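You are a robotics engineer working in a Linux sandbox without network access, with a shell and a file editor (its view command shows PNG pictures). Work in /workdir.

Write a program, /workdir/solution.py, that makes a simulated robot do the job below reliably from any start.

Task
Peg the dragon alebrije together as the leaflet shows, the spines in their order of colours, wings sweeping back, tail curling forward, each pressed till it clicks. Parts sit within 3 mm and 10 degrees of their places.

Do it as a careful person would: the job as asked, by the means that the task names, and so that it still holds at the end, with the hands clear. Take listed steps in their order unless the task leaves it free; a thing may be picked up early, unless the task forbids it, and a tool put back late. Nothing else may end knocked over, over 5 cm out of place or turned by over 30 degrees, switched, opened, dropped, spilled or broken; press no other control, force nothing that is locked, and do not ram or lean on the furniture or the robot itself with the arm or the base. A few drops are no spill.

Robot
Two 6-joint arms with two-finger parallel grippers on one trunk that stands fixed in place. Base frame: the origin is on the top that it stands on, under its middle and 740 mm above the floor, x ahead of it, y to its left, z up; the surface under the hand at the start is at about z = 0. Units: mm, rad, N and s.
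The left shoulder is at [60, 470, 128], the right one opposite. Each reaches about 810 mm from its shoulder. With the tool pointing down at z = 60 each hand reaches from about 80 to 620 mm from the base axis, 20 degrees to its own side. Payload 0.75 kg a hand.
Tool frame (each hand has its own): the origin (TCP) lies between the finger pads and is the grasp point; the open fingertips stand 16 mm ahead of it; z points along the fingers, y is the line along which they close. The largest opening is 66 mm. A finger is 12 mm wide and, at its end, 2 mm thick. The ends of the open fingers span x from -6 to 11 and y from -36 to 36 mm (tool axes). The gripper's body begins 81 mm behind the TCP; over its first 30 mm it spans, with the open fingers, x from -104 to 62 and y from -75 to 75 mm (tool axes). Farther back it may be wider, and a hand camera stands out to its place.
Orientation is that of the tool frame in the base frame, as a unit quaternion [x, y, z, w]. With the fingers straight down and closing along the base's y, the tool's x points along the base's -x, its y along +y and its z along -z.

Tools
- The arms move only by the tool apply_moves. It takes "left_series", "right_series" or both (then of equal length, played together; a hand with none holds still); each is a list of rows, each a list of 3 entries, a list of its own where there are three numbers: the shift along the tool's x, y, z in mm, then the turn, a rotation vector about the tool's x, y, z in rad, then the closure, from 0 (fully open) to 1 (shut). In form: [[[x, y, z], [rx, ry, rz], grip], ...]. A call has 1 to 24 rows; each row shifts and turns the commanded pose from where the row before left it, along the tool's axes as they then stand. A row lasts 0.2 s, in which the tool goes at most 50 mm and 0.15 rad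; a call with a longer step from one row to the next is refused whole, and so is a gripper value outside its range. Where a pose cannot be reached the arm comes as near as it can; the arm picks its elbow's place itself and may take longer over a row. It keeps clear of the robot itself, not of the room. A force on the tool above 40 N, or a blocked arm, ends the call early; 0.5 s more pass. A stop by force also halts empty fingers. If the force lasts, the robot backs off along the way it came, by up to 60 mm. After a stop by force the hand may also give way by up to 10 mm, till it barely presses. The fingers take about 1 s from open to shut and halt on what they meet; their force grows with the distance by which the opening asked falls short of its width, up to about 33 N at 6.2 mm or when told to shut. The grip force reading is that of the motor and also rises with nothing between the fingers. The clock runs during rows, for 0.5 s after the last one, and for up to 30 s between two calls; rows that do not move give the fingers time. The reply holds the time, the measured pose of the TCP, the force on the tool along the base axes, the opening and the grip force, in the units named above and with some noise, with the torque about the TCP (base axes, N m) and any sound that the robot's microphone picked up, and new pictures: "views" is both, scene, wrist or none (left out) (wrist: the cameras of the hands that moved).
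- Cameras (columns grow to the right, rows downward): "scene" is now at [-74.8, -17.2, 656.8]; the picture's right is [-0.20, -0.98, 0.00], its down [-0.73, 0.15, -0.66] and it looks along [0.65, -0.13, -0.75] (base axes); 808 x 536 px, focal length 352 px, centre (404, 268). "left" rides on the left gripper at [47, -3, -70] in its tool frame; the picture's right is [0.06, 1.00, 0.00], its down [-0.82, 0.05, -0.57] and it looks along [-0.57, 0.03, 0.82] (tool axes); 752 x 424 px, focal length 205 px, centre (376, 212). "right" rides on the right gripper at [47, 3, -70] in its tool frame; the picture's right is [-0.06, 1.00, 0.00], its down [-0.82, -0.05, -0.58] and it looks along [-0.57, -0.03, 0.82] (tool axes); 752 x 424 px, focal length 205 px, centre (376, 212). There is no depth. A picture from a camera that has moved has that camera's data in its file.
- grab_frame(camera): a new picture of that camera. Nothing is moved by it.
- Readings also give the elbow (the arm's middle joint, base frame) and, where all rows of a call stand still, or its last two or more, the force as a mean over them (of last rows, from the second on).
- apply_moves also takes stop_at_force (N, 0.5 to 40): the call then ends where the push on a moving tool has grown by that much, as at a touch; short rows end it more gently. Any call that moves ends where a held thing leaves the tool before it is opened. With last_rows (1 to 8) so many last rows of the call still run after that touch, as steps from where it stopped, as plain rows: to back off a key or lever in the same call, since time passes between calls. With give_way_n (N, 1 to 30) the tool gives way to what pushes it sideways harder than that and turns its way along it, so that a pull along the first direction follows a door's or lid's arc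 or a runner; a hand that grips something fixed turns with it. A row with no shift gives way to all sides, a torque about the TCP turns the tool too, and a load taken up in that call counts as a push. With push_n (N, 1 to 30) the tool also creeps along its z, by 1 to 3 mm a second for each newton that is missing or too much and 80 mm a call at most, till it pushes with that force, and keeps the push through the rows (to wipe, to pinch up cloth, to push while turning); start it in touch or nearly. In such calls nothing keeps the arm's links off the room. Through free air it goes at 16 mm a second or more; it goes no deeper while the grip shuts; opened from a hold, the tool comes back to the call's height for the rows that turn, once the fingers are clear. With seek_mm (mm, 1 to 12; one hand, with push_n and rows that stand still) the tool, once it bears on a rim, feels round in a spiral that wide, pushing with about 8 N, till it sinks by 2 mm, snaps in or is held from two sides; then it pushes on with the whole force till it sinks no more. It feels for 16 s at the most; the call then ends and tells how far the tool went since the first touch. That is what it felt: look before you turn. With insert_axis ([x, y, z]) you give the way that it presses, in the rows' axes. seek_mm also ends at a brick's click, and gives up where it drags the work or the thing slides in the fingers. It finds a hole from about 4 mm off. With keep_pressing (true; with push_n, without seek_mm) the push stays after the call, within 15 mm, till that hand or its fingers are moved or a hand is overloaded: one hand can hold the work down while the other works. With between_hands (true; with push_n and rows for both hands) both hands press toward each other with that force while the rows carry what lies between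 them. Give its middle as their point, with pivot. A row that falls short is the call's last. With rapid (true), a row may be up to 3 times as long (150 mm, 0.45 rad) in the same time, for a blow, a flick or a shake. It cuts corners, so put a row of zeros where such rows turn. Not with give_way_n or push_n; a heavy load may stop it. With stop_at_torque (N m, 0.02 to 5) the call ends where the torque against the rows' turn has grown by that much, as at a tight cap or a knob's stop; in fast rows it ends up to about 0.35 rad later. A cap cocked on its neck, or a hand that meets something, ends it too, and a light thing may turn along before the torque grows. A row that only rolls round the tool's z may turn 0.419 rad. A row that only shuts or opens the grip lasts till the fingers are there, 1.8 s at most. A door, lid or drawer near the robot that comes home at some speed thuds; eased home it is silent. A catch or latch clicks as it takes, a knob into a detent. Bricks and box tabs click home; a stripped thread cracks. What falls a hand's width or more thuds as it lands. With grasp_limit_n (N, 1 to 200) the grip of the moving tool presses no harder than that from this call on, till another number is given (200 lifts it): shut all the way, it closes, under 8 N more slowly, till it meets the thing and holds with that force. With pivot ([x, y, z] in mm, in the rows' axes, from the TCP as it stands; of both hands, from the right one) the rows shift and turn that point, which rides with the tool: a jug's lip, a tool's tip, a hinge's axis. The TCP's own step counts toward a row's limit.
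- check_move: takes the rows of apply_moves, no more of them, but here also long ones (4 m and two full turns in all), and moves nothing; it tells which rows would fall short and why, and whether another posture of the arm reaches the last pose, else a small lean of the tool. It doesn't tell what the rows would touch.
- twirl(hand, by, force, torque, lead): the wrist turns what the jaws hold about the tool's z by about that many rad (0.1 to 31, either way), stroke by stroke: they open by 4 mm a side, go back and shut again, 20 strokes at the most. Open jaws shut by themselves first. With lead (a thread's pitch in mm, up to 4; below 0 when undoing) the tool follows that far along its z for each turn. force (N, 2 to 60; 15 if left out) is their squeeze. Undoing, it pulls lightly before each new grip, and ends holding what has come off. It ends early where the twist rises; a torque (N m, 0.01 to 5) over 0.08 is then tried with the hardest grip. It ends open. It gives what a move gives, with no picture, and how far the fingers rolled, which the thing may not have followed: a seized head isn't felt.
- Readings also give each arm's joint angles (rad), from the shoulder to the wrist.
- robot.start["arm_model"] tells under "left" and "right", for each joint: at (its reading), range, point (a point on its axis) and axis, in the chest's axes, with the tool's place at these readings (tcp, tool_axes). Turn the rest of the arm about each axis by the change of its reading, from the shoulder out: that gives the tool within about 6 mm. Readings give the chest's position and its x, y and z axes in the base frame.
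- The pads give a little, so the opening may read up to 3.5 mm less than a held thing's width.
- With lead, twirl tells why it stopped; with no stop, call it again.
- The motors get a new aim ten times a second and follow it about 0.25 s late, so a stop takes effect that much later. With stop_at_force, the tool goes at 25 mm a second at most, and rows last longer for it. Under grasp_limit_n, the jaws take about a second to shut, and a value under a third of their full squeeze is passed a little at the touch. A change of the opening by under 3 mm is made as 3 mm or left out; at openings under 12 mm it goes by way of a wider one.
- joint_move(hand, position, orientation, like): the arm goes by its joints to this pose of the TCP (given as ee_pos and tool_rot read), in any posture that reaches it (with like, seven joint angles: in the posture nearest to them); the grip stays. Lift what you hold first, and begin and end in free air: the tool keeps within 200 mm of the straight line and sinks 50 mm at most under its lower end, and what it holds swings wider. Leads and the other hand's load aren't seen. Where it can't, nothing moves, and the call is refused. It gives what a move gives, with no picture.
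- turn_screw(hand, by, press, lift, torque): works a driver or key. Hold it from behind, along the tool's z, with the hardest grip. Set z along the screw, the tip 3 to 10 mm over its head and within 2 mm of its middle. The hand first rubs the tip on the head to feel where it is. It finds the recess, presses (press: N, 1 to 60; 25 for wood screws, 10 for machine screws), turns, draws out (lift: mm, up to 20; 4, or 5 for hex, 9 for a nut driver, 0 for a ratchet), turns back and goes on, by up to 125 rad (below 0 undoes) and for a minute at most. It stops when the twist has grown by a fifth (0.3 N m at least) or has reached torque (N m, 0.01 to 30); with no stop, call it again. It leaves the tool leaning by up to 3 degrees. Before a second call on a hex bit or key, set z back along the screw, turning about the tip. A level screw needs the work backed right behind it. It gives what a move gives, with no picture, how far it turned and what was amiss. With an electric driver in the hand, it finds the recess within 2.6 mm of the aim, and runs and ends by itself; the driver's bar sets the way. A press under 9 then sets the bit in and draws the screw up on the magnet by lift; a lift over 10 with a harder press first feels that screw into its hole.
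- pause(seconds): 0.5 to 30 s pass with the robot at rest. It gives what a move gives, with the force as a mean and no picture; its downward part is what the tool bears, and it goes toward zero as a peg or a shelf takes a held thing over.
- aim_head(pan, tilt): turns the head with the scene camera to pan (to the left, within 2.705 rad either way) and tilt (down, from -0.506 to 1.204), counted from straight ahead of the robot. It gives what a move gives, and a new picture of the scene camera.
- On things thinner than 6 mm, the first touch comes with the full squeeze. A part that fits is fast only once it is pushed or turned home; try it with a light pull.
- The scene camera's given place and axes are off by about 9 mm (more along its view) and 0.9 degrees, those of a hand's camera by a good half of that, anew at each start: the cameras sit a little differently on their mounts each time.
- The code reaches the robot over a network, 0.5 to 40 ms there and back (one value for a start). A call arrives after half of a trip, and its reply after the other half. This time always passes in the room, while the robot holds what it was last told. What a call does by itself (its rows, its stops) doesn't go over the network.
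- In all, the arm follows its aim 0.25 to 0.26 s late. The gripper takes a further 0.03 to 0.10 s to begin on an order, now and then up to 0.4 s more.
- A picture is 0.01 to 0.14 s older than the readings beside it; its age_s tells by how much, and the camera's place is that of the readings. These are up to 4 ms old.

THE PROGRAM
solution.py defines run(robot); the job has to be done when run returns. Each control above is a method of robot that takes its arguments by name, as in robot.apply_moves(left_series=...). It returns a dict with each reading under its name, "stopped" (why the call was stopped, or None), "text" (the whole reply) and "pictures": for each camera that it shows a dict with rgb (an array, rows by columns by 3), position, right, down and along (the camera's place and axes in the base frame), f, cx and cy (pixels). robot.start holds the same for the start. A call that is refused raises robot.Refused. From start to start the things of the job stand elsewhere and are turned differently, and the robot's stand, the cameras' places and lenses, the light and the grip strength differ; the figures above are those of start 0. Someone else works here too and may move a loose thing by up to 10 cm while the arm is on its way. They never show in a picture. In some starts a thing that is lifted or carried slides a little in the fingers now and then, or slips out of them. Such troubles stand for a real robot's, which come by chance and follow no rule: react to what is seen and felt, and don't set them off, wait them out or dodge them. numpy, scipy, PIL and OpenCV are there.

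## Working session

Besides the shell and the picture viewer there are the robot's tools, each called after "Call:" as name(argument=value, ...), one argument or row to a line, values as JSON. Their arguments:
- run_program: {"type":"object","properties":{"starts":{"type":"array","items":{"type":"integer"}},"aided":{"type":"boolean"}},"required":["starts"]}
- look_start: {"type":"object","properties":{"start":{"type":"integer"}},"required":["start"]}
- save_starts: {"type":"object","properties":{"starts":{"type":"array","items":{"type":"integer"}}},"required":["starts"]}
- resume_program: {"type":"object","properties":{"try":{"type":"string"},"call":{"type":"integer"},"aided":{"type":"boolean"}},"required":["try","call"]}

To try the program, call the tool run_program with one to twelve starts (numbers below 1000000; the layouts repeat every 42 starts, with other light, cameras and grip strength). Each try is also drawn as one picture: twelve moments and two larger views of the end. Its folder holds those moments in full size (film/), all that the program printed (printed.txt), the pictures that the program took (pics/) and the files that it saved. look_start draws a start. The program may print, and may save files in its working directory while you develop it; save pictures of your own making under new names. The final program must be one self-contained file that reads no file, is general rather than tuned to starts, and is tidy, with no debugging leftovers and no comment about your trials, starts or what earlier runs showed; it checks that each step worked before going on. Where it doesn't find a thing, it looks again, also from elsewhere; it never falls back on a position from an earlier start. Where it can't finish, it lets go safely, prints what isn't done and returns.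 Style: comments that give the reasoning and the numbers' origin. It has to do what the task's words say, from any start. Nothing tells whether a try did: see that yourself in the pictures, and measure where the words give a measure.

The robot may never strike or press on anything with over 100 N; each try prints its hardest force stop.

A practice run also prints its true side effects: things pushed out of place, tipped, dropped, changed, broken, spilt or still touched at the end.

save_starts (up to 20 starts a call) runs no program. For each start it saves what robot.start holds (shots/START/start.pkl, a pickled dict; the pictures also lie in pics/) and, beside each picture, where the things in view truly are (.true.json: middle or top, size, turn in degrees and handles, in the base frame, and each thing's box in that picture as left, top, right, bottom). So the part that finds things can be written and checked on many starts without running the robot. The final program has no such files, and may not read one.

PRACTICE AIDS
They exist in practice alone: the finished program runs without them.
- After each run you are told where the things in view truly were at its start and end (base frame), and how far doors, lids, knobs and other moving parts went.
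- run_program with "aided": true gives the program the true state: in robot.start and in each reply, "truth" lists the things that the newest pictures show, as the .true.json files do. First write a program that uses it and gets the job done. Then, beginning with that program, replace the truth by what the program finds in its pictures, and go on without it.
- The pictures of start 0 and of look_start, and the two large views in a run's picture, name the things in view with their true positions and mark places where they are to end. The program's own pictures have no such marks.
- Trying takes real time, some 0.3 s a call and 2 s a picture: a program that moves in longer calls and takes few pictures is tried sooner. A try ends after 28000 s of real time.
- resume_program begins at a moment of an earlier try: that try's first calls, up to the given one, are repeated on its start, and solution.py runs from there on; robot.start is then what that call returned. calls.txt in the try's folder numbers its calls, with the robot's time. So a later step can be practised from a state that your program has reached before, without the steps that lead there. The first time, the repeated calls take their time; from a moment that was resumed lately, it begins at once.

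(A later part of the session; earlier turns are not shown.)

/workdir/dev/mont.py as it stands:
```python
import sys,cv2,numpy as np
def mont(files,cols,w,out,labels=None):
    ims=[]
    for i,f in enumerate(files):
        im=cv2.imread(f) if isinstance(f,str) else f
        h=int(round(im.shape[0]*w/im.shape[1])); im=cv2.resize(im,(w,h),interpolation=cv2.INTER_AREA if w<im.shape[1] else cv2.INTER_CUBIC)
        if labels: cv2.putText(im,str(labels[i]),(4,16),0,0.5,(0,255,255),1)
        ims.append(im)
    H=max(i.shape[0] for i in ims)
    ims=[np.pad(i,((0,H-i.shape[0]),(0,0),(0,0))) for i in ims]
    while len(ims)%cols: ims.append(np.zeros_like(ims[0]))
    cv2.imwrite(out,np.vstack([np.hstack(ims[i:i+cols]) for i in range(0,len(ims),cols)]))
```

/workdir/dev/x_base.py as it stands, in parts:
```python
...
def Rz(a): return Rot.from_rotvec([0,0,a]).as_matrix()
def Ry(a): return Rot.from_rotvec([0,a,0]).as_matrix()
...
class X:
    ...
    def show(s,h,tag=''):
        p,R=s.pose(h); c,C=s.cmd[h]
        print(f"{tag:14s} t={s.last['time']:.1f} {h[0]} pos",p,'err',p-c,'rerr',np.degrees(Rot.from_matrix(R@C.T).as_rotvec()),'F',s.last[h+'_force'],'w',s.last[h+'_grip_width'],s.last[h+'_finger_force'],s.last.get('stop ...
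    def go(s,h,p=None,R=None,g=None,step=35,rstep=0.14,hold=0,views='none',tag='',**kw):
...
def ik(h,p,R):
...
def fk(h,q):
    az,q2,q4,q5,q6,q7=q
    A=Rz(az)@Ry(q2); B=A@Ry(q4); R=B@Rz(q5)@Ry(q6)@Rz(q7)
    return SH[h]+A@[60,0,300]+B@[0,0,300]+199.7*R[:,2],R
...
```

```bash
cd /workdir/dev; cat > lg.py <<'E'
import pickle,numpy as np,cv2,glob
from mont import mont
np.set_printoptions(precision=2,suppress=True,linewidth=200)
def load(r): return pickle.load(open(glob.glob(f'/workdir/runs/{r}*/log.pkl')[0],'rb'))
def pics(L): return [(d,c,p) for d in L for c,p in d['pictures'].items()]
def bgr(p): return np.ascontiguousarray(p['rgb'][:,:,::-1])
E
python3 -c "
from lg import *
L=load('006');P=pics(L)
print([(i,c[0],d['tag']) for i,(d,c,p) in enumerate(P)])
B=[bgr(p)[:260,150:600] for d,c,p in P if d['tag']=='b']
mont(B,3,620,'../tmp/m.png')"
```

```text
[(0, 'l', 'd100'), (1, 'l', 'd100'), (2, 'l', 'd100'), (3, 'l', 'd100'), (4, 'l', 'd100'), (5, 'l', 'd100'), (6, 'l', 'd100'), (7, 'l', 'd100'), (8, 'l', 'd100'), (9, 'l', 'd100'), (10, 'l', 'd100'), (11, 'l', 'd100'), (12, 'l', 'd100'), (13, 'l', 'd30'), (14, 'l', 'd30'), (15, 'l', 'd30'), (16, 'l', 'd30'), (17, 'l', 'd30'), (18, 'l', 'd30'), (19, 'l', 'd30'), (20, 'l', 'd30'), (21, 'l', 'd-30'), (22, 'l', 'd-30'), (23, 'l', 'd-30'), (24, 'l', 'b'), (25, 'l', 'b'), (26, 'l', 'b'), (27, 'l', 'b'), (28, 'l', 'b'), (29, 'l', 'b'), (30, 'r', 'd-120'), (31, 'r', 'd-120'), (32, 'r', 'd-120'), (33, 'r', 'd-120'), (34, 'r', 'd-120'), (35, 'r', 'd-120'), (36, 'r', 'd-120'), (37, 'r', 'd-120'), (38, 'r', 'd-120'), (39, 'r', 'd-120'), (40, 'r', 'd-120'), (41, 'r', 'd-50'), (42, 'r', 'd-50'), (43, 'r', 'd-50'), (44, 'r', 'd-50'), (45, 'r', 'd-50'), (46, 'r', 'd-50'), (47, 'r', 'd-50'), (48, 'r', 'd0'), (49, 'r', 'd0'), (50, 'r',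 'd0'), (51, 'r', 'b'), (52, 'r', 'b'), (53, 'r', 'b'), (54, 'r', 'b'), (55, 's', '')]
```

View /workdir/tmp/m.png

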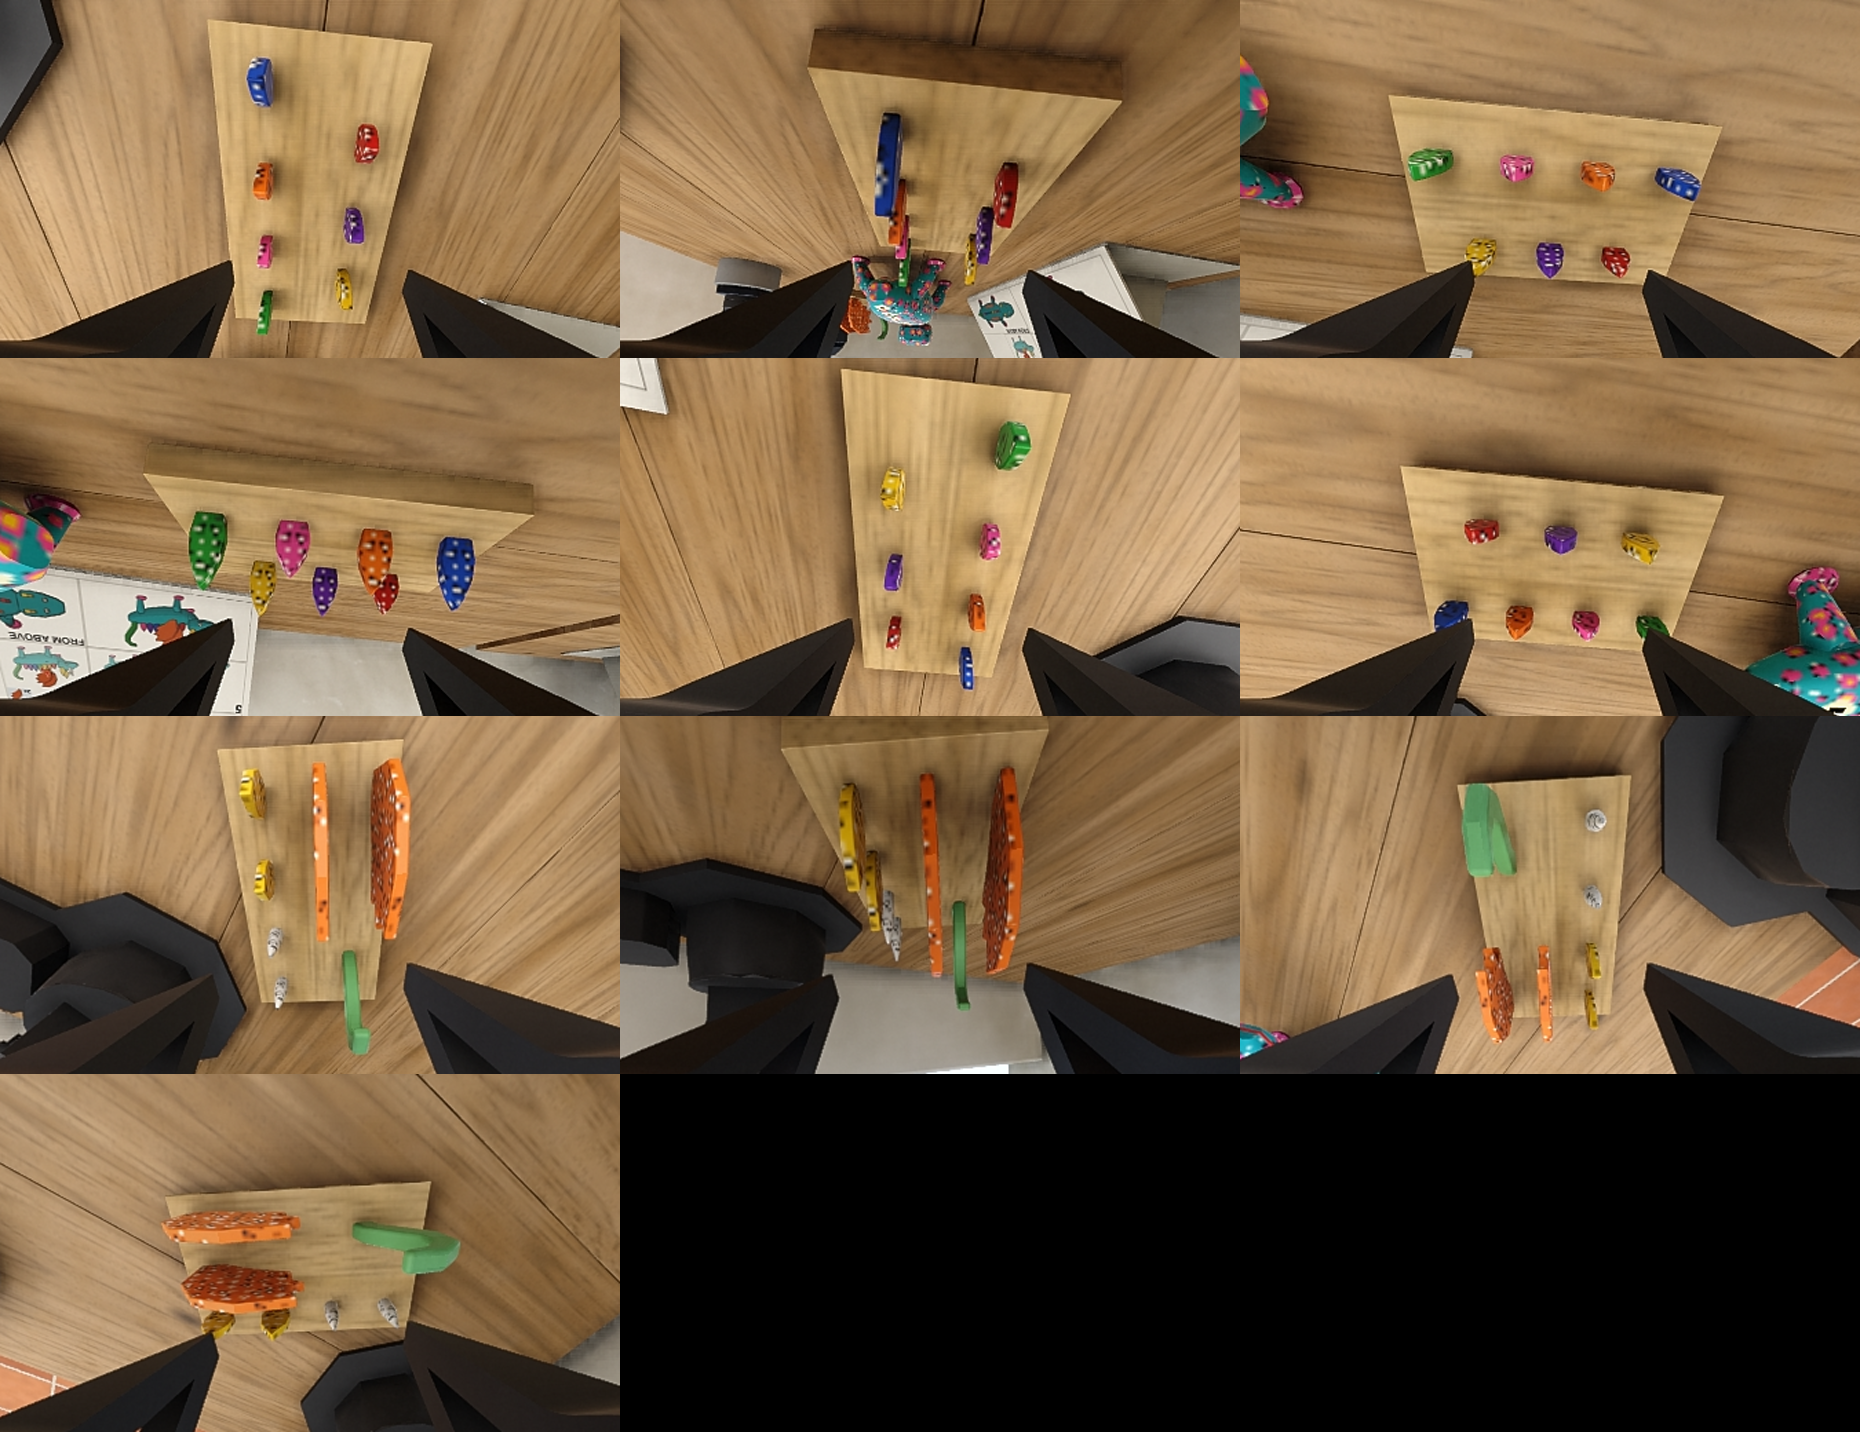

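```bash
cd /workdir/dev; cat > sfm1.py <<'E'
from lg import *
from x_base import *
from scipy import ndimage as ndi
def slots(rgb):
    f=rgb.astype(np.float32); lo=f.min(2); hi=f.max(2); g=f.mean(2)
    bright=cv2.dilate(cv2.GaussianBlur(lo,(0,0),0.8),np.ones((15,15),np.uint8))
    dark=(g<0.5*bright)&(hi-lo<0.3*bright)&(bright>90)
    n,lab,st,ce=cv2.connectedComponentsWithStats(dark.astype(np.uint8),connectivity=4)
    out=[]
    for i in range(1,n):
        x,y,w,h,a=st[i]
        if a<8 or a>1500 or x<4 or y<4 or x+w>rgb.shape[1]-4 or y+h>rgb.shape[0]-4: continue
        s=np.s_[y-4:y+h+4,x-4:x+w+4]; m=(lab[s]==i).astype(np.uint8)
        d1=cv2.dilate(m,np.ones((3,3),np.uint8)); d2=cv2.dilate(m,np.ones((5,5),np.uint8)); ring=(d2>d1)
        b=np.median(bright[s][m>0]); fr=np.mean((lo[s][ring]>0.68*b))
        if fr<0.8 or np.percentile(g[s][m>0],25)>0.3*b: continue
        c=np.median(g[s][ring]); k=np.percentile(g[s][m>0],40); wgt=np.clip((c-g[s])/(c-k),0,1)*d1
        wgt[cv2.erode(m,np.ones((3,3),np.uint8))>0]=1
        yy,xx=np.mgrid[s]; out.append([(wgt*xx).sum()/wgt.sum(),(wgt*yy).sum()/wgt.sum(),wgt.sum()])
    return np.array(out).reshape(-1,3)
if __name__=='__main__':
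    L=load('006');P=[p for d,c,p in pics(L) if d['tag'][:1]=='d']
    ims=[]
    for i in (13,17,22,28,30,33,39,43):
        p=P[i];im=bgr(p)
        for u,v,a in slots(p['rgb']): cv2.circle(im,(int(u),int(v)),9,(0,0,255),1)
        ims.append(im[:300,60:700])
    mont(ims,2,800,'../tmp/m.png')
E
python3 sfm1.py
```

```text
(no output)
```

View /workdir/tmp/m.png

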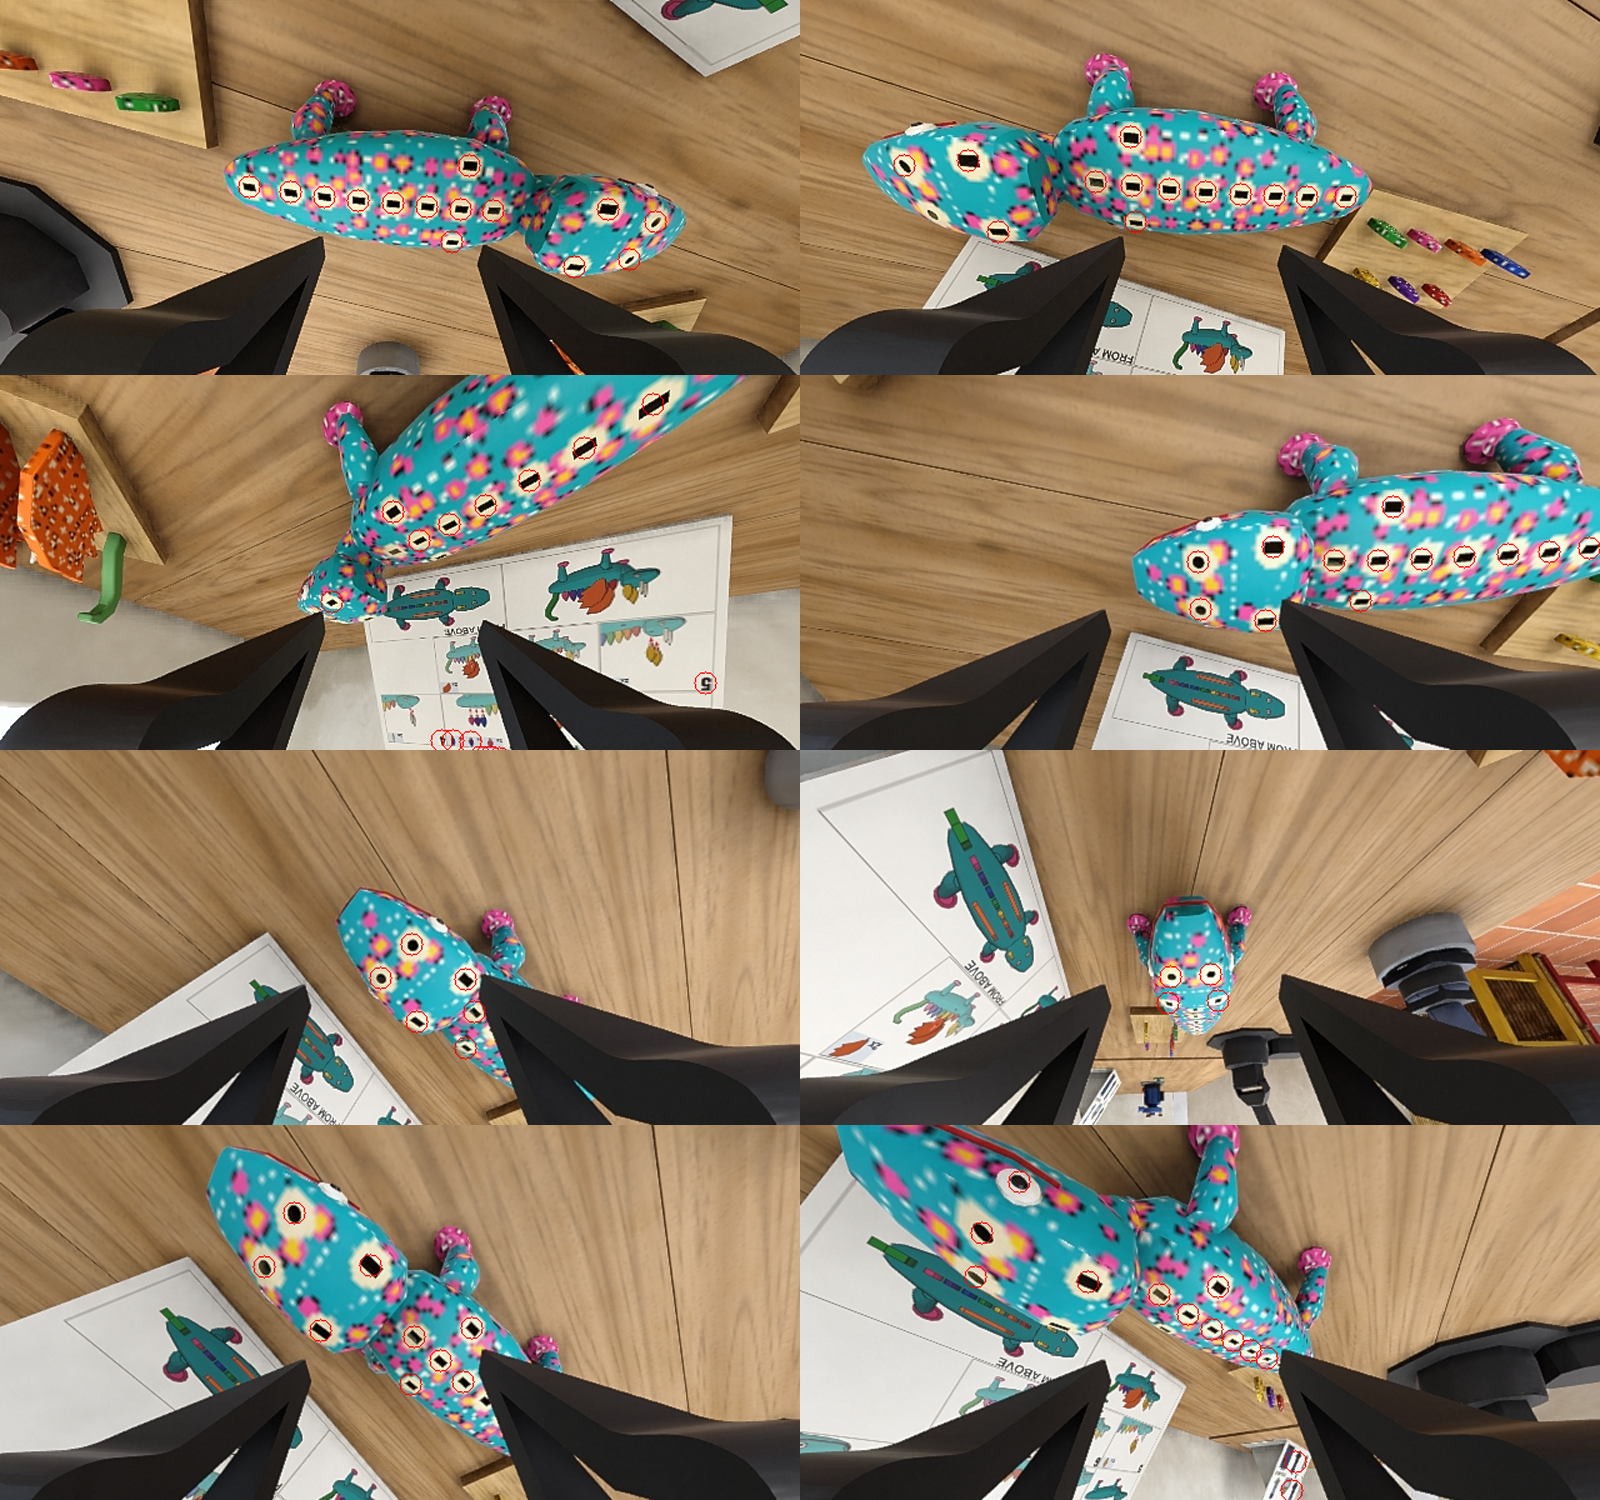

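```bash
cd /workdir/dev; cat > sfm2.py <<'E'
from sfm1 import *
from scipy.optimize import least_squares
L=load('006');DP=[(d,c,p) for d,c,p in pics(L) if d['tag'][:1]=='d'];P=[p for d,c,p in DP]
D=[slots(p['rgb']) for p in P]
Rd=Rz(np.radians(103));td=np.array([296,48,0.])
def campose(p):
    R=np.array([p['right'],p['down'],p['along']]).T; U,_,V=np.linalg.svd(R); return Rd.T@(np.array(p['position'])-td),Rd.T@U@V
C0=[campose(p) for p in P]
def proj(c,X,f,k=0,cx=376,cy=212):
    Y=(X-c[0])@c[1]; u=Y[:,:2]/np.maximum(Y[:,2:],1); u=u*(1+k*(u**2).sum(1,keepdims=True)); return u*f+[cx,cy]
def ray(c,uv,f): 
    r=c[1]@np.array([(uv[0]-376)/f,(uv[1]-212)/f,1]); return r/np.linalg.norm(r)
a=np.array([[494,210],[461,209],[427,206],[393,203],[359,200],[324,196],[290,192],[249,187],[470,166],[453,242],[608,209],[574,267],[656,222],[629,260]])/1.25+[60,0]
b=(np.array([[1097,182],[1133,186],[1170,189],[1206,192],[1241,194],[1275,196],[1308,197],[1346,197],[1135,221],[1131,137],[998,231],[968,160],[933,214],[904,165]])-[800,0])/1.25+[60,0]
M=[]
for u,v in zip(a,b):
    A=np.zeros((3,3));B=np.zeros(3)
    for c,uv,p in((C0[13],u,P[13]),(C0[17],v,P[17])):
        r=ray(c,uv,p['f']);Q=np.eye(3)-np.outer(r,r);A+=Q;B+=Q@c[0]
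    M.append(np.linalg.solve(A,B))
M=np.array(M);print(M.round(1).tolist(),P[0]['f'],P[-1]['f'])
def upd(c,x): return c[0]+x[:3],Rot.from_rotvec(x[3:]).as_matrix()@c[1]
def assoc(c,M,d,f,tol):
    q=proj(c,M,f); e=np.linalg.norm(q[:,None]-d[None,:,:2],axis=2); j=e.argmin(1)
    return [(i,j[i]) for i in range(len(M)) if e[i,j[i]]<tol and e[:,j[i]].argmin()==i]
def fit(c0,M,d,f):
    best=None; q=proj(c0,M,f)
    for i in range(len(M)):
        for j in range(len(d)):
            s=d[j,:2]-q[i]
            if np.hypot(*s)>30: continue
            e=np.linalg.norm((q+s)[:,None]-d[None,:,:2],axis=2); jj=e.argmin(1)
            A=[(k,jj[k]) for k in range(len(M)) if e[k,jj[k]]<8]; x=np.zeros(6)
            for tol in(6,3,2.5):
                if len(A)<3:break
                I,J=np.array(A).T
                r=least_squares(lambda x:np.r_[(proj(upd(c0,x),M[I],f)-d[J,:2]).ravel(),x[:3]/15,x[3:]/0.07],x); x=r.x
                A=assoc(upd(c0,x),M,d,f,tol)
            else:
                sc=len(A)-r.cost*0.2
                if best is None or sc>best[0]: best=(sc,x,A)
    return best
for it in range(2):
    F=[fit(c,M,d,p['f']) for c,d,p in zip(C0,D,P)]
    V=[i for i,f in enumerate(F) if f and len(f[2])>=6]
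    def res(z,show=False):
        m=z[:42].reshape(14,3);k=z[42:44];pp=z[44:48].reshape(2,2);fs=z[48:50];r=[];pr=[]
        for n,i in enumerate(V):
            x=z[50+6*n:56+6*n];I,J=np.array(F[i][2]).T;h=int(DP[i][1]=='right')
            r.append((proj(upd(C0[i],x),m[I],P[i]['f']*(1+fs[h]),k[h],376+pp[h,0],212+pp[h,1])-D[i][J,:2]).ravel()/0.25); pr.append(np.r_[x[:3]/10,x[3:]/0.05])
        if show: return np.concatenate(r)*0.25
        return np.concatenate(r+pr+[pp.ravel()/3])
    z=np.r_[M.ravel(),np.zeros(8),np.concatenate([F[i][1] for i in V])]
    r=least_squares(res,z,loss='soft_l1',x_scale='jac'); z=r.x; M=z[:42].reshape(14,3)
    print(len(V),'rms',np.sqrt(np.mean(res(z,True)**2)),np.median(np.abs(res(z,True))),'k,pp,f',z[42:50].round(4).tolist())
print(M.round(1).tolist())
CC={i:upd(C0[i],z[50+6*n:56+6*n]) for n,i in enumerate(V)}
pickle.dump((M,CC,{i:F[i][2] for i in V},z[42:50]),open('../tmp/sfm.pkl','wb'))
E
time python3 sfm2.py
```

```text
[[-22.6, 4.0, 115.8], [-3.2, 3.7, 118.0], [16.1, 3.2, 117.9], [35.3, 2.7, 117.8], [54.2, 2.5, 117.0], [73.6, 1.9, 115.4], [93.1, 1.6, 113.0], [117.4, 1.4, 109.0], [-4.5, -18.5, 113.5], [-3.1, 26.6, 115.4], [-60.7, -11.5, 145.9], [-59.8, 19.9, 146.4], [-88.7, -5.7, 143.4], [-88.7, 15.8, 143.6]] 204.6 204.6
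36 rms 0.07521808997559482 0.02985257820725451 k,pp,f [-0.0019, -0.0007, -0.3597, -1.1462, -0.5188, -0.1497, -0.0087, -0.0004]
39 rms 0.06511676817836869 0.029251891385968065 k,pp,f [-0.002, -0.0006, -0.3355, -1.1635, -0.5723, -0.0892, -0.0087, -0.0002]
[[-34.8, 2.6, 92.5], [-11.6, 2.2, 95.0], [11.6, 1.8, 95.7], [34.9, 1.5, 95.6], [58.1, 1.1, 94.9], [81.3, 0.8, 93.3], [104.6, 0.5, 90.8], [134.0, 0.1, 86.5], [-12.0, -25.3, 91.4], [-11.2, 29.7, 92.1], [-80.8, -16.2, 128.0], [-80.2, 21.8, 128.5], [-114.8, -9.4, 124.7], [-114.4, 16.2, 125.0]]
real	0m18.516s
user	0m22.475s
sys	0m0.152s
```

```bash
cd /workdir/dev; cat > kin1.py <<'E'
from lg import *
from x_base import *
from scipy.optimize import least_squares
L=load('006');DP=[(d,c,p) for d,c,p in pics(L) if d['tag'][:1]=='d']
M,CC,A,_=pickle.load(open('../tmp/sfm.pkl','rb'))
V=[i for i in CC if len(A[i])>=8]
def Q(d,h):
    q=np.array(d[h+'_joint angles'])[[0,1,3,4,5,6]]
    if h=='left': q*=[-1,1,1,-1,1,-1]
    return q
HE={}
for h in('left','right'):
    X=[]
    for d,c,p in DP:
        if c!=h: continue
        R=Rot.from_quat(d[h+'_tool_rot']).as_matrix();C=np.array([p['right'],p['down'],p['along']]).T
        X.append(np.r_[R.T@(p['position']-np.array(d[h+'_ee_pos'])),Rot.from_matrix(R.T@C).as_rotvec(),fk(h,Q(d,h))[0]-d[h+'_ee_pos']])
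    X=np.array(X);HE[h]=X.mean(0);print(h,X.mean(0).round(4).tolist(),X.std(0).round(4).tolist())
def tau(h,q):
    az,q2,q4,q5,q6,q7=q; A=Ry(q2);B=A@Ry(q4);R=B@Rz(q5)@Ry(q6)
    e=A@[60,0,300];w=e+B@[0,0,300];t=w+100*R[:,2]
    ax5=B@Rz(q5)@[0,1,0]; g=np.array([0,0,-1.]); m=np.cross(t-w,g)
    return np.array([0,(e[0]*1.0+w[0]*0.8+t[0]*0.9)/1000,((w[0]-e[0])*0.6+(t[0]-e[0])*0.9)/400,m@B[:,2]/100,m@ax5/100,0])
def res(z,show=False):
    Rw=Rz(np.radians(103))@Rot.from_rotvec(z[3:6]).as_matrix();tw=np.array([296,48,0])+z[:3];s=1+z[6];r=[]
    for i in V:
        d,h,p=DP[i];y=z[7:25] if h=='left' else z[25:43];q=Q(d,h)
        t,R=fk(h,q+y[:6]+y[12:18]*tau(h,q)); c=t+R@(HE[h][:3]+y[6:9]);C=R@Rot.from_rotvec(HE[h][3:6]).as_matrix()@Rot.from_rotvec(y[9:12]).as_matrix()
        c2=tw+s*Rw@CC[i][0];C2=Rw@CC[i][1]
        a=np.degrees(Rot.from_matrix(C2@C.T).as_rotvec()); tc=c2+C2@C.T@(t-c)-t
        r.append(np.r_[Rz(-q[0])@tc,Rz(-q[0])@a])
    r=np.array(r)
    if show: return r
    pr=[np.r_[y[:6]/0.05,y[6:9]/4,y[9:12]/0.008,y[12:]/0.04] for y in(z[7:25],z[25:43])]
    return np.r_[(r/[1,1,1,.3,.3,.3]).ravel(),pr[0],pr[1]]
z=least_squares(res,np.zeros(43),x_scale='jac').x
print('world',z[:3],np.degrees(z[3:6]),'scale',1+z[6])
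for y in(z[7:25],z[25:43]): print('off',np.degrees(y[:6]),'he',y[6:9],np.degrees(y[9:12]),'flex',np.degrees(y[12:]))
r=res(z,True)
for i,a in zip(V,r):
    d,h,p=DP[i]; qc=ik(h,*d['cmd'][h]); print(i,h[0],a,'lag',((qc-Q(d,h))*1000).round())
Rw=Rot.from_rotvec(z[3:6]).as_matrix(); print(((1+z[6])*M@Rw.T+Rz(np.radians(-103))@z[:3]).round(1).tolist())
E
python3 kin1.py
```

```text
left [46.9078, -2.7069, -68.8357, -0.4901, -0.4615, 1.4594, 0.2608, -0.2884, -0.1618] [0.457, 0.4058, 0.2158, 0.0009, 0.0008, 0.001, 0.368, 0.2271, 0.328]
right [47.5064, 2.8016, -70.1669, -0.469, -0.4977, 1.5743, 0.0841, 0.3459, -0.1459] [0.5706, 0.6089, 0.2436, 0.0007, 0.0011, 0.0009, 0.3566, 0.1957, 0.3199]
world [  0.82  -1.47 -15.89] [-0.33  0.19  0.9 ] scale 1.0540554148777352
off [-0.65  0.31 -0.27  1.37 -0.16 -2.24] he [12.59 -3.86 -4.03] [-0.   -0.02 -0.04] flex [-0.   -0.08  0.29  0.24  0.06 -0.  ]
off [-0.07  0.53  0.36 -0.43  1.04 -0.34] he [4.37 0.91 1.37] [ 0.13 -0.11 -0.1 ] flex [-0.   -0.13 -0.14 -0.    0.17  0.  ]
0 l [-0.06  0.48 -0.65 -0.09  0.12 -0.03] lag [-4.  7.  1. -3.  1.  5.]
1 l [ 0.47  0.6   0.64 -0.04  0.08 -0.05] lag [-0. -5.  6. -5. -3.  1.]
3 l [-0.02  0.02 -0.19  0.07 -0.05 -0.01] lag [ 0. -1. -3. -3. -7. -3.]
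6 l [ 0.16 -0.87  0.11 -0.04 -0.    0.14] lag [  2. -12.   3.  -9.  -6.  10.]
7 l [ 0.42  0.04 -0.04  0.06  0.09  0.13] lag [ 3.  1. -7. -0.  4. -6.]
8 l [ 0.07  0.41  0.23 -0.17 -0.07 -0.03] lag [ -1. -18.  11.   3.  -6.  -0.]
12 l [-0.15 -0.36  0.1   0.01 -0.06 -0.05] lag [  1. -17.   1.  -5.  -2.   8.]
13 l [ 0.19  0.18  0.39 -0.16 -0.06 -0.04] lag [ -2.   5. -15.  -2.  10.  -6.]
14 l [-0.37  0.36  0.22  0.12 -0.08  0.06] lag [  1. -12.   8.  -5.  -4.  -7.]
15 l [-0.03 -0.35 -0.45 -0.12  0.15 -0.04] lag [ -2. -16.   8.  -5.  -2.  -3.]
16 l [-0.33  0.14 -0.52 -0.06  0.13  0.01] lag [ -2. -15.   6.  -2.  -2.  -7.]
17 l [-0.08 -0.13  0.1   0.13  0.04 -0.07] lag [-2. -7. -4.  2.  2. -5.]
18 l [-0.16 -0.01 -0.21  0.07  0.01 -0.02] lag [-2. -5.  1.  2. -2. -2.]
19 l [ 0.01  0.22  0.38  0.03 -0.07  0.05] lag [ 2. -4. -3.  2.  1.  1.]
20 l [-0.2  -0.55  0.04 -0.13 -0.    0.04] lag [ 1. -9.  7. -2. -4.  3.]
22 l [-0.13  0.18 -0.04 -0.03 -0.05 -0.03] lag [ 1. -0. 10. -1. -3. -3.]
23 l [ 0.2  -0.17  0.08  0.18 -0.07 -0.17] lag [ 1. -2. -4. -2.  2. -6.]
24 r [ 0.17  0.04  0.32 -0.09 -0.01  0.05] lag [ 2.  8. -3. -2.  2.  1.]
28 r [ 0.2   0.13  0.25  0.   -0.03 -0.04] lag [ -2. -21.   8.   2.  -4.  -3.]
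29 r [ 0.32 -0.33 -0.3   0.09  0.01 -0.03] lag [  1. -16.   8.  -2.  -9.  -1.]
32 r [-0.09  0.32  0.2   0.02 -0.1  -0.03] lag [ 1.  6. -2.  0. -1. -2.]
35 r [-0.28 -0.43  0.38  0.02  0.09  0.03] lag [ 2.  7. -5.  2.  1. -2.]
36 r [-0.34  0.29 -0.44  0.06  0.01  0.05] lag [ 3.  2.  7.  2. -2.  6.]
37 r [-0.13  0.02  0.4  -0.01 -0.12  0.08] lag [  1. -21.  12.   2.  -5.  -7.]
38 r [ 0.08  0.24 -0.38 -0.02  0.06 -0.02] lag [ -0. -27.  17.   0. -10.  -0.]
39 r [-0.13  0.19 -0.27 -0.07  0.08 -0.02] lag [ -3. -23.   7.   2.  -2.  -5.]
40 r [ 0.25  0.26  0.18 -0.1  -0.04  0.04] lag [ -2. -13.  -9.   0.   3.  -2.]
41 r [-0.03 -0.1  -0.33 -0.09  0.11  0.05] lag [-4.  4. -4.  3. -3. -7.]
42 r [-0.18  0.14 -0.03 -0.07 -0.08  0.04] lag [ -1. -21.   3.   4.  -6.   3.]
43 r [-0.12 -0.48 -0.28 -0.04 -0.03 -0.15] lag [ -4. -12.   4.   3.  -8.   0.]
44 r [ 0.04 -0.37  0.11  0.06 -0.08 -0.05] lag [ -1.  15. -15.   4.   8.   1.]
[[-38.0, 2.2, 81.7], [-13.5, 2.2, 84.3], [10.9, 2.2, 84.9], [35.4, 2.2, 84.8], [59.9, 2.3, 83.9], [84.4, 2.3, 82.1], [108.9, 2.3, 79.5], [139.9, 2.4, 74.8], [-13.5, -26.8, 80.7], [-13.6, 31.2, 81.0], [-86.0, -18.1, 119.4], [-86.1, 21.9, 119.7], [-122.0, -11.6, 116.0], [-122.0, 15.4, 116.1]]
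```

```bash
cd /workdir/dev
python3 -c "
from lg import *
L=load('005');P=[p for d,c,p in pics(L)]
g=lambda im:(255*(im/255.)**0.5).astype(np.uint8)
mont([g(bgr(P[i]))[160:424,170:570] for i in (0,1,2)]+[g(bgr(P[-2]))[160:424,170:570]],2,900,'../tmp/m.png')"
```

```text
(no output)
```

View /workdir/tmp/m.png

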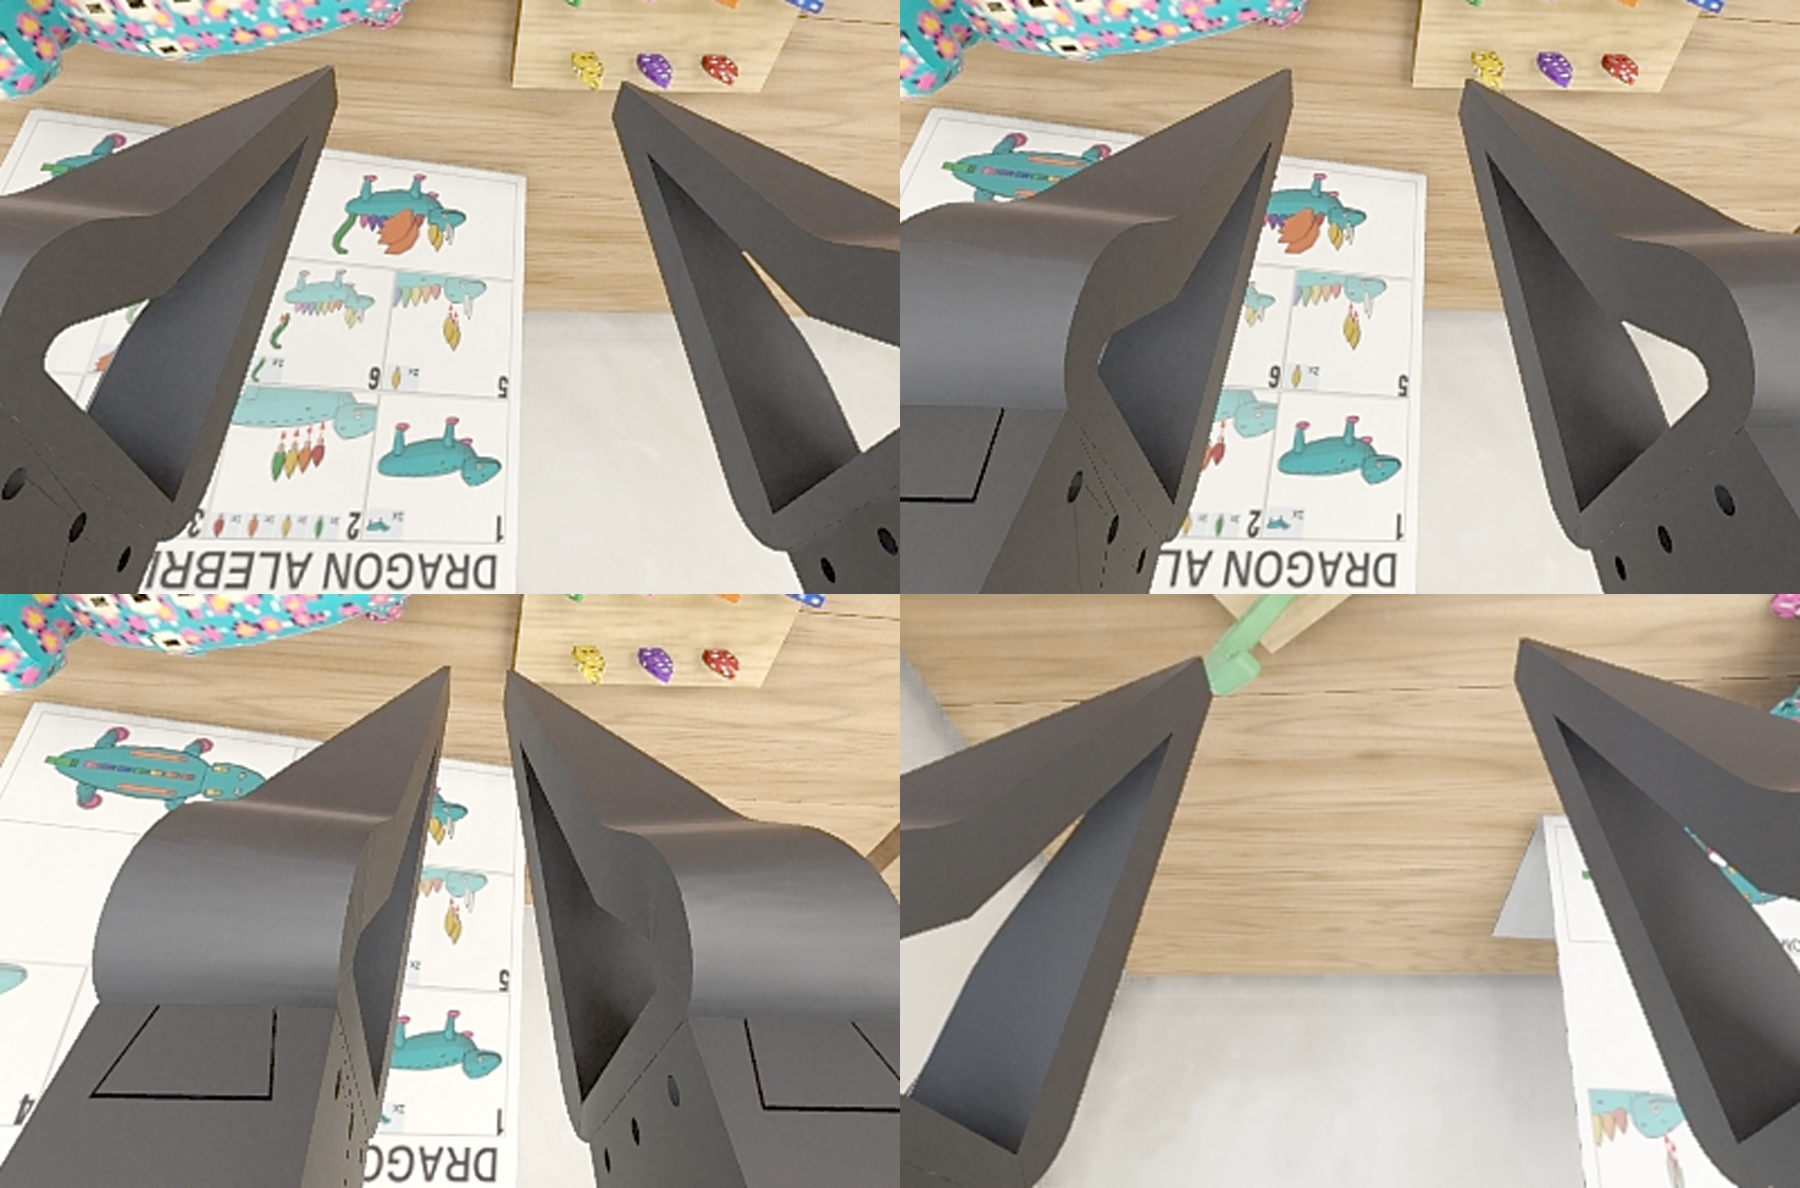

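```bash
cd /workdir/dev; cat > fing1.py <<'E'
from lg import *
from x_base import *
from scipy.optimize import least_squares
from scipy import ndimage as ndi
S=[pickle.load(open(f'../shots/{s}/start.pkl','rb')) for s in range(60)]
data=[]
def subpix(g,p,n):
    t=np.arange(-4,4.01,0.25);v=ndi.map_coordinates(g,[p[1]+t*n[1],p[0]+t*n[0]],order=1)
    a,b=v[:5].mean(),v[-5:].mean()
    if b<2*a or b-a<40: return None
    k=np.argmax(v>(a+b)/2); 
    if k==0: return None
    return p+n*(t[k-1]+0.25*((a+b)/2-v[k-1])/(v[k]-v[k-1]))
def getpts(rgb):
    g=rgb.astype(float).mean(2); m=(rgb.max(2)<75)&(rgb.max(2).astype(int)-rgb.min(2)<28); m=cv2.morphologyEx(m.astype(np.uint8),cv2.MORPH_OPEN,np.ones((2,2),np.uint8))
    n,lab,st,_=cv2.connectedComponentsWithStats(m);out=[]
    for side,(x0,x1) in zip((-1,1),((0,376),(376,752))):
        ids=np.bincount(lab[230:330,x0:x1].ravel());ids[0]=0;mm=(lab==ids.argmax());mm[:,:x0]=0;mm[:,x1:]=0
        ys,xs=np.nonzero(mm);k=np.argmin(ys+0.1*side*xs);A=np.array([xs[k],ys[k]],float)
        if not 150<A[1]<225: return None
        up=[];low=[];tip=[]
        for dx in range(10,70,4):
            x=int(A[0]+side*dx);y=np.argmax(mm[:,x]);q=subpix(g,np.array([x,y-.5]),np.array([side*.45,-.89]))
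            if q is not None: up.append(q)
        for dy in list(range(4,13,2))+list(range(24,150,6)):
            y=int(A[1]+dy);xx=np.nonzero(mm[y])[0]
            if not len(xx): continue
            x=xx.max() if side<0 else xx.min();q=subpix(g,np.array([x,y*1.]),np.array([-side*1.,0]) if dy<20 else np.array([-side*.93,.36]))
            if q is not None:(tip if dy<20 else low).append(q)
        if min(len(up),len(low))<10 or len(tip)<3: return None
        for e in(up,low):
            e=np.array(e);c=e-e.mean(0)
            if np.linalg.svd(c)[1][1]/np.sqrt(len(e))>0.3: return None
        out.append((np.array(up),np.array(tip),np.array(low),A))
    return out
mounts={'left':[],'right':[]}
for s,d in enumerate(S):
    for h in('left','right'):
        p=d['pictures'][h];R=Rot.from_quat(d[h+'_tool_rot']).as_matrix();C=np.array([p['right'],p['down'],p['along']]).T
        c=R.T@(p['position']-np.array(d[h+'_ee_pos']));Cm=Rot.from_matrix(R.T@C);mounts[h].append(np.r_[c,Cm.as_rotvec(),p['f'],d['pictures']['scene']['f']])
        o=getpts(p['rgb'])
        if o: data.append((s,h,c,Cm.as_matrix(),p['f'],o,d[h+'_grip_width']))
for h in mounts: print(h,np.mean(mounts[h],0).round(3).tolist(),np.std(mounts[h],0).round(3).tolist())
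print(len(data))
def verts(m,w,side):
    V=np.array([[6,0,16],[m[0],0,m[1]],[m[2],0,-40],[6,m[3],16],[m[4],m[5],-10]],float); V[:,1]=(V[:,1]+w/2+m[6])*side; V[[0,3]]+=[m[7],0,m[8]]; return V
def one(m,dd,x):
    s,h,c,C,f,o,w=dd;C=C@Rot.from_rotvec(x[3:6]).as_matrix();r=[]
    for side,(up,tip,low,A) in zip((-1,1),o):
        Y=(verts(m,w,side)-c-x[:3])@C;q=Y[:,:2]/Y[:,2:]*f*(1+x[6])+[375.5,211.5]
        for e,(a,b) in((up,(3,4)),(tip,(0,1)),(low,(1,2))):
            t=q[b]-q[a];n=np.array([-t[1],t[0]])/np.hypot(*t);r.append((e-q[a])@n)
    return np.concatenate(r)
m=np.array([-6,16,-16,2,13,11,0,0,0.]);N=len(data)
from scipy.sparse import lil_matrix
def res(z): return np.concatenate([np.r_[one(z[:9],dd,z[9+7*i:16+7*i])/0.5,z[9+7*i:16+7*i]/[4,4,4,.009,.009,.009,.01]] for i,dd in enumerate(data)]+[[(z[1]-16)/.5,(z[3]-2)/.3,(z[0]+6)/2,z[6]/1,z[7]/2,z[8]/2]])
z=np.r_[m,np.zeros(7*N)];n=len(res(z));Sp=lil_matrix((n,len(z)));Sp[:,:9]=1;k=0
for i,dd in enumerate(data): l=len(one(m,dd,np.zeros(7)))+7;Sp[k:k+l,9+7*i:16+7*i]=1;k+=l
r=least_squares(res,z,jac_sparsity=Sp,x_scale='jac',max_nfev=200,tr_options=dict(atol=1e-12,btol=1e-12,maxiter=3000));z=r.x;X=z[9:].reshape(N,7)
print(z[:9],np.sqrt(np.mean(np.concatenate([one(z[:9],dd,x) for dd,x in zip(data,X)])**2)))
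print(X.mean(0).round(3).tolist(),X.std(0).round(4).tolist(),np.abs(X).max(0).round(3).tolist())
for dd,x in zip(data,X):
    if dd[0]==6: print(dd[1],x[:3],np.degrees(x[3:6]),x[6])
E
time python3 fing1.py
```

```text
left [47.173, -2.942, -69.503, -0.49, -0.461, 1.459, 204.6, 360.447] [0.453, 0.365, 0.237, 0.001, 0.001, 0.001, 0.0, 31.229]
right [47.358, 2.95, -69.979, -0.469, -0.498, 1.575, 204.6, 360.447] [0.895, 0.56, 0.569, 0.001, 0.001, 0.001, 0.0, 31.229]
37
[ -2.63  15.99 -11.84   1.72  13.96   7.88  -0.49   1.11  -0.19] 0.19857680149427773
[-0.484, 0.208, 0.036, 0.0, -0.0, -0.0, -0.0] [3.3254, 2.1474, 4.5852, 0.0075, 0.0116, 0.0053, 0.012] [9.83, 5.096, 9.222, 0.017, 0.033, 0.014, 0.022]
left [ 9.83 -2.23 -5.44] [ 1.   -0.9  -0.05] -0.014136881037140545
right [1.77 0.57 1.18] [0.59 0.37 0.1 ] -0.0005209390952572322
real	0m4.886s
user	0m4.722s
sys	0m0.358s
```

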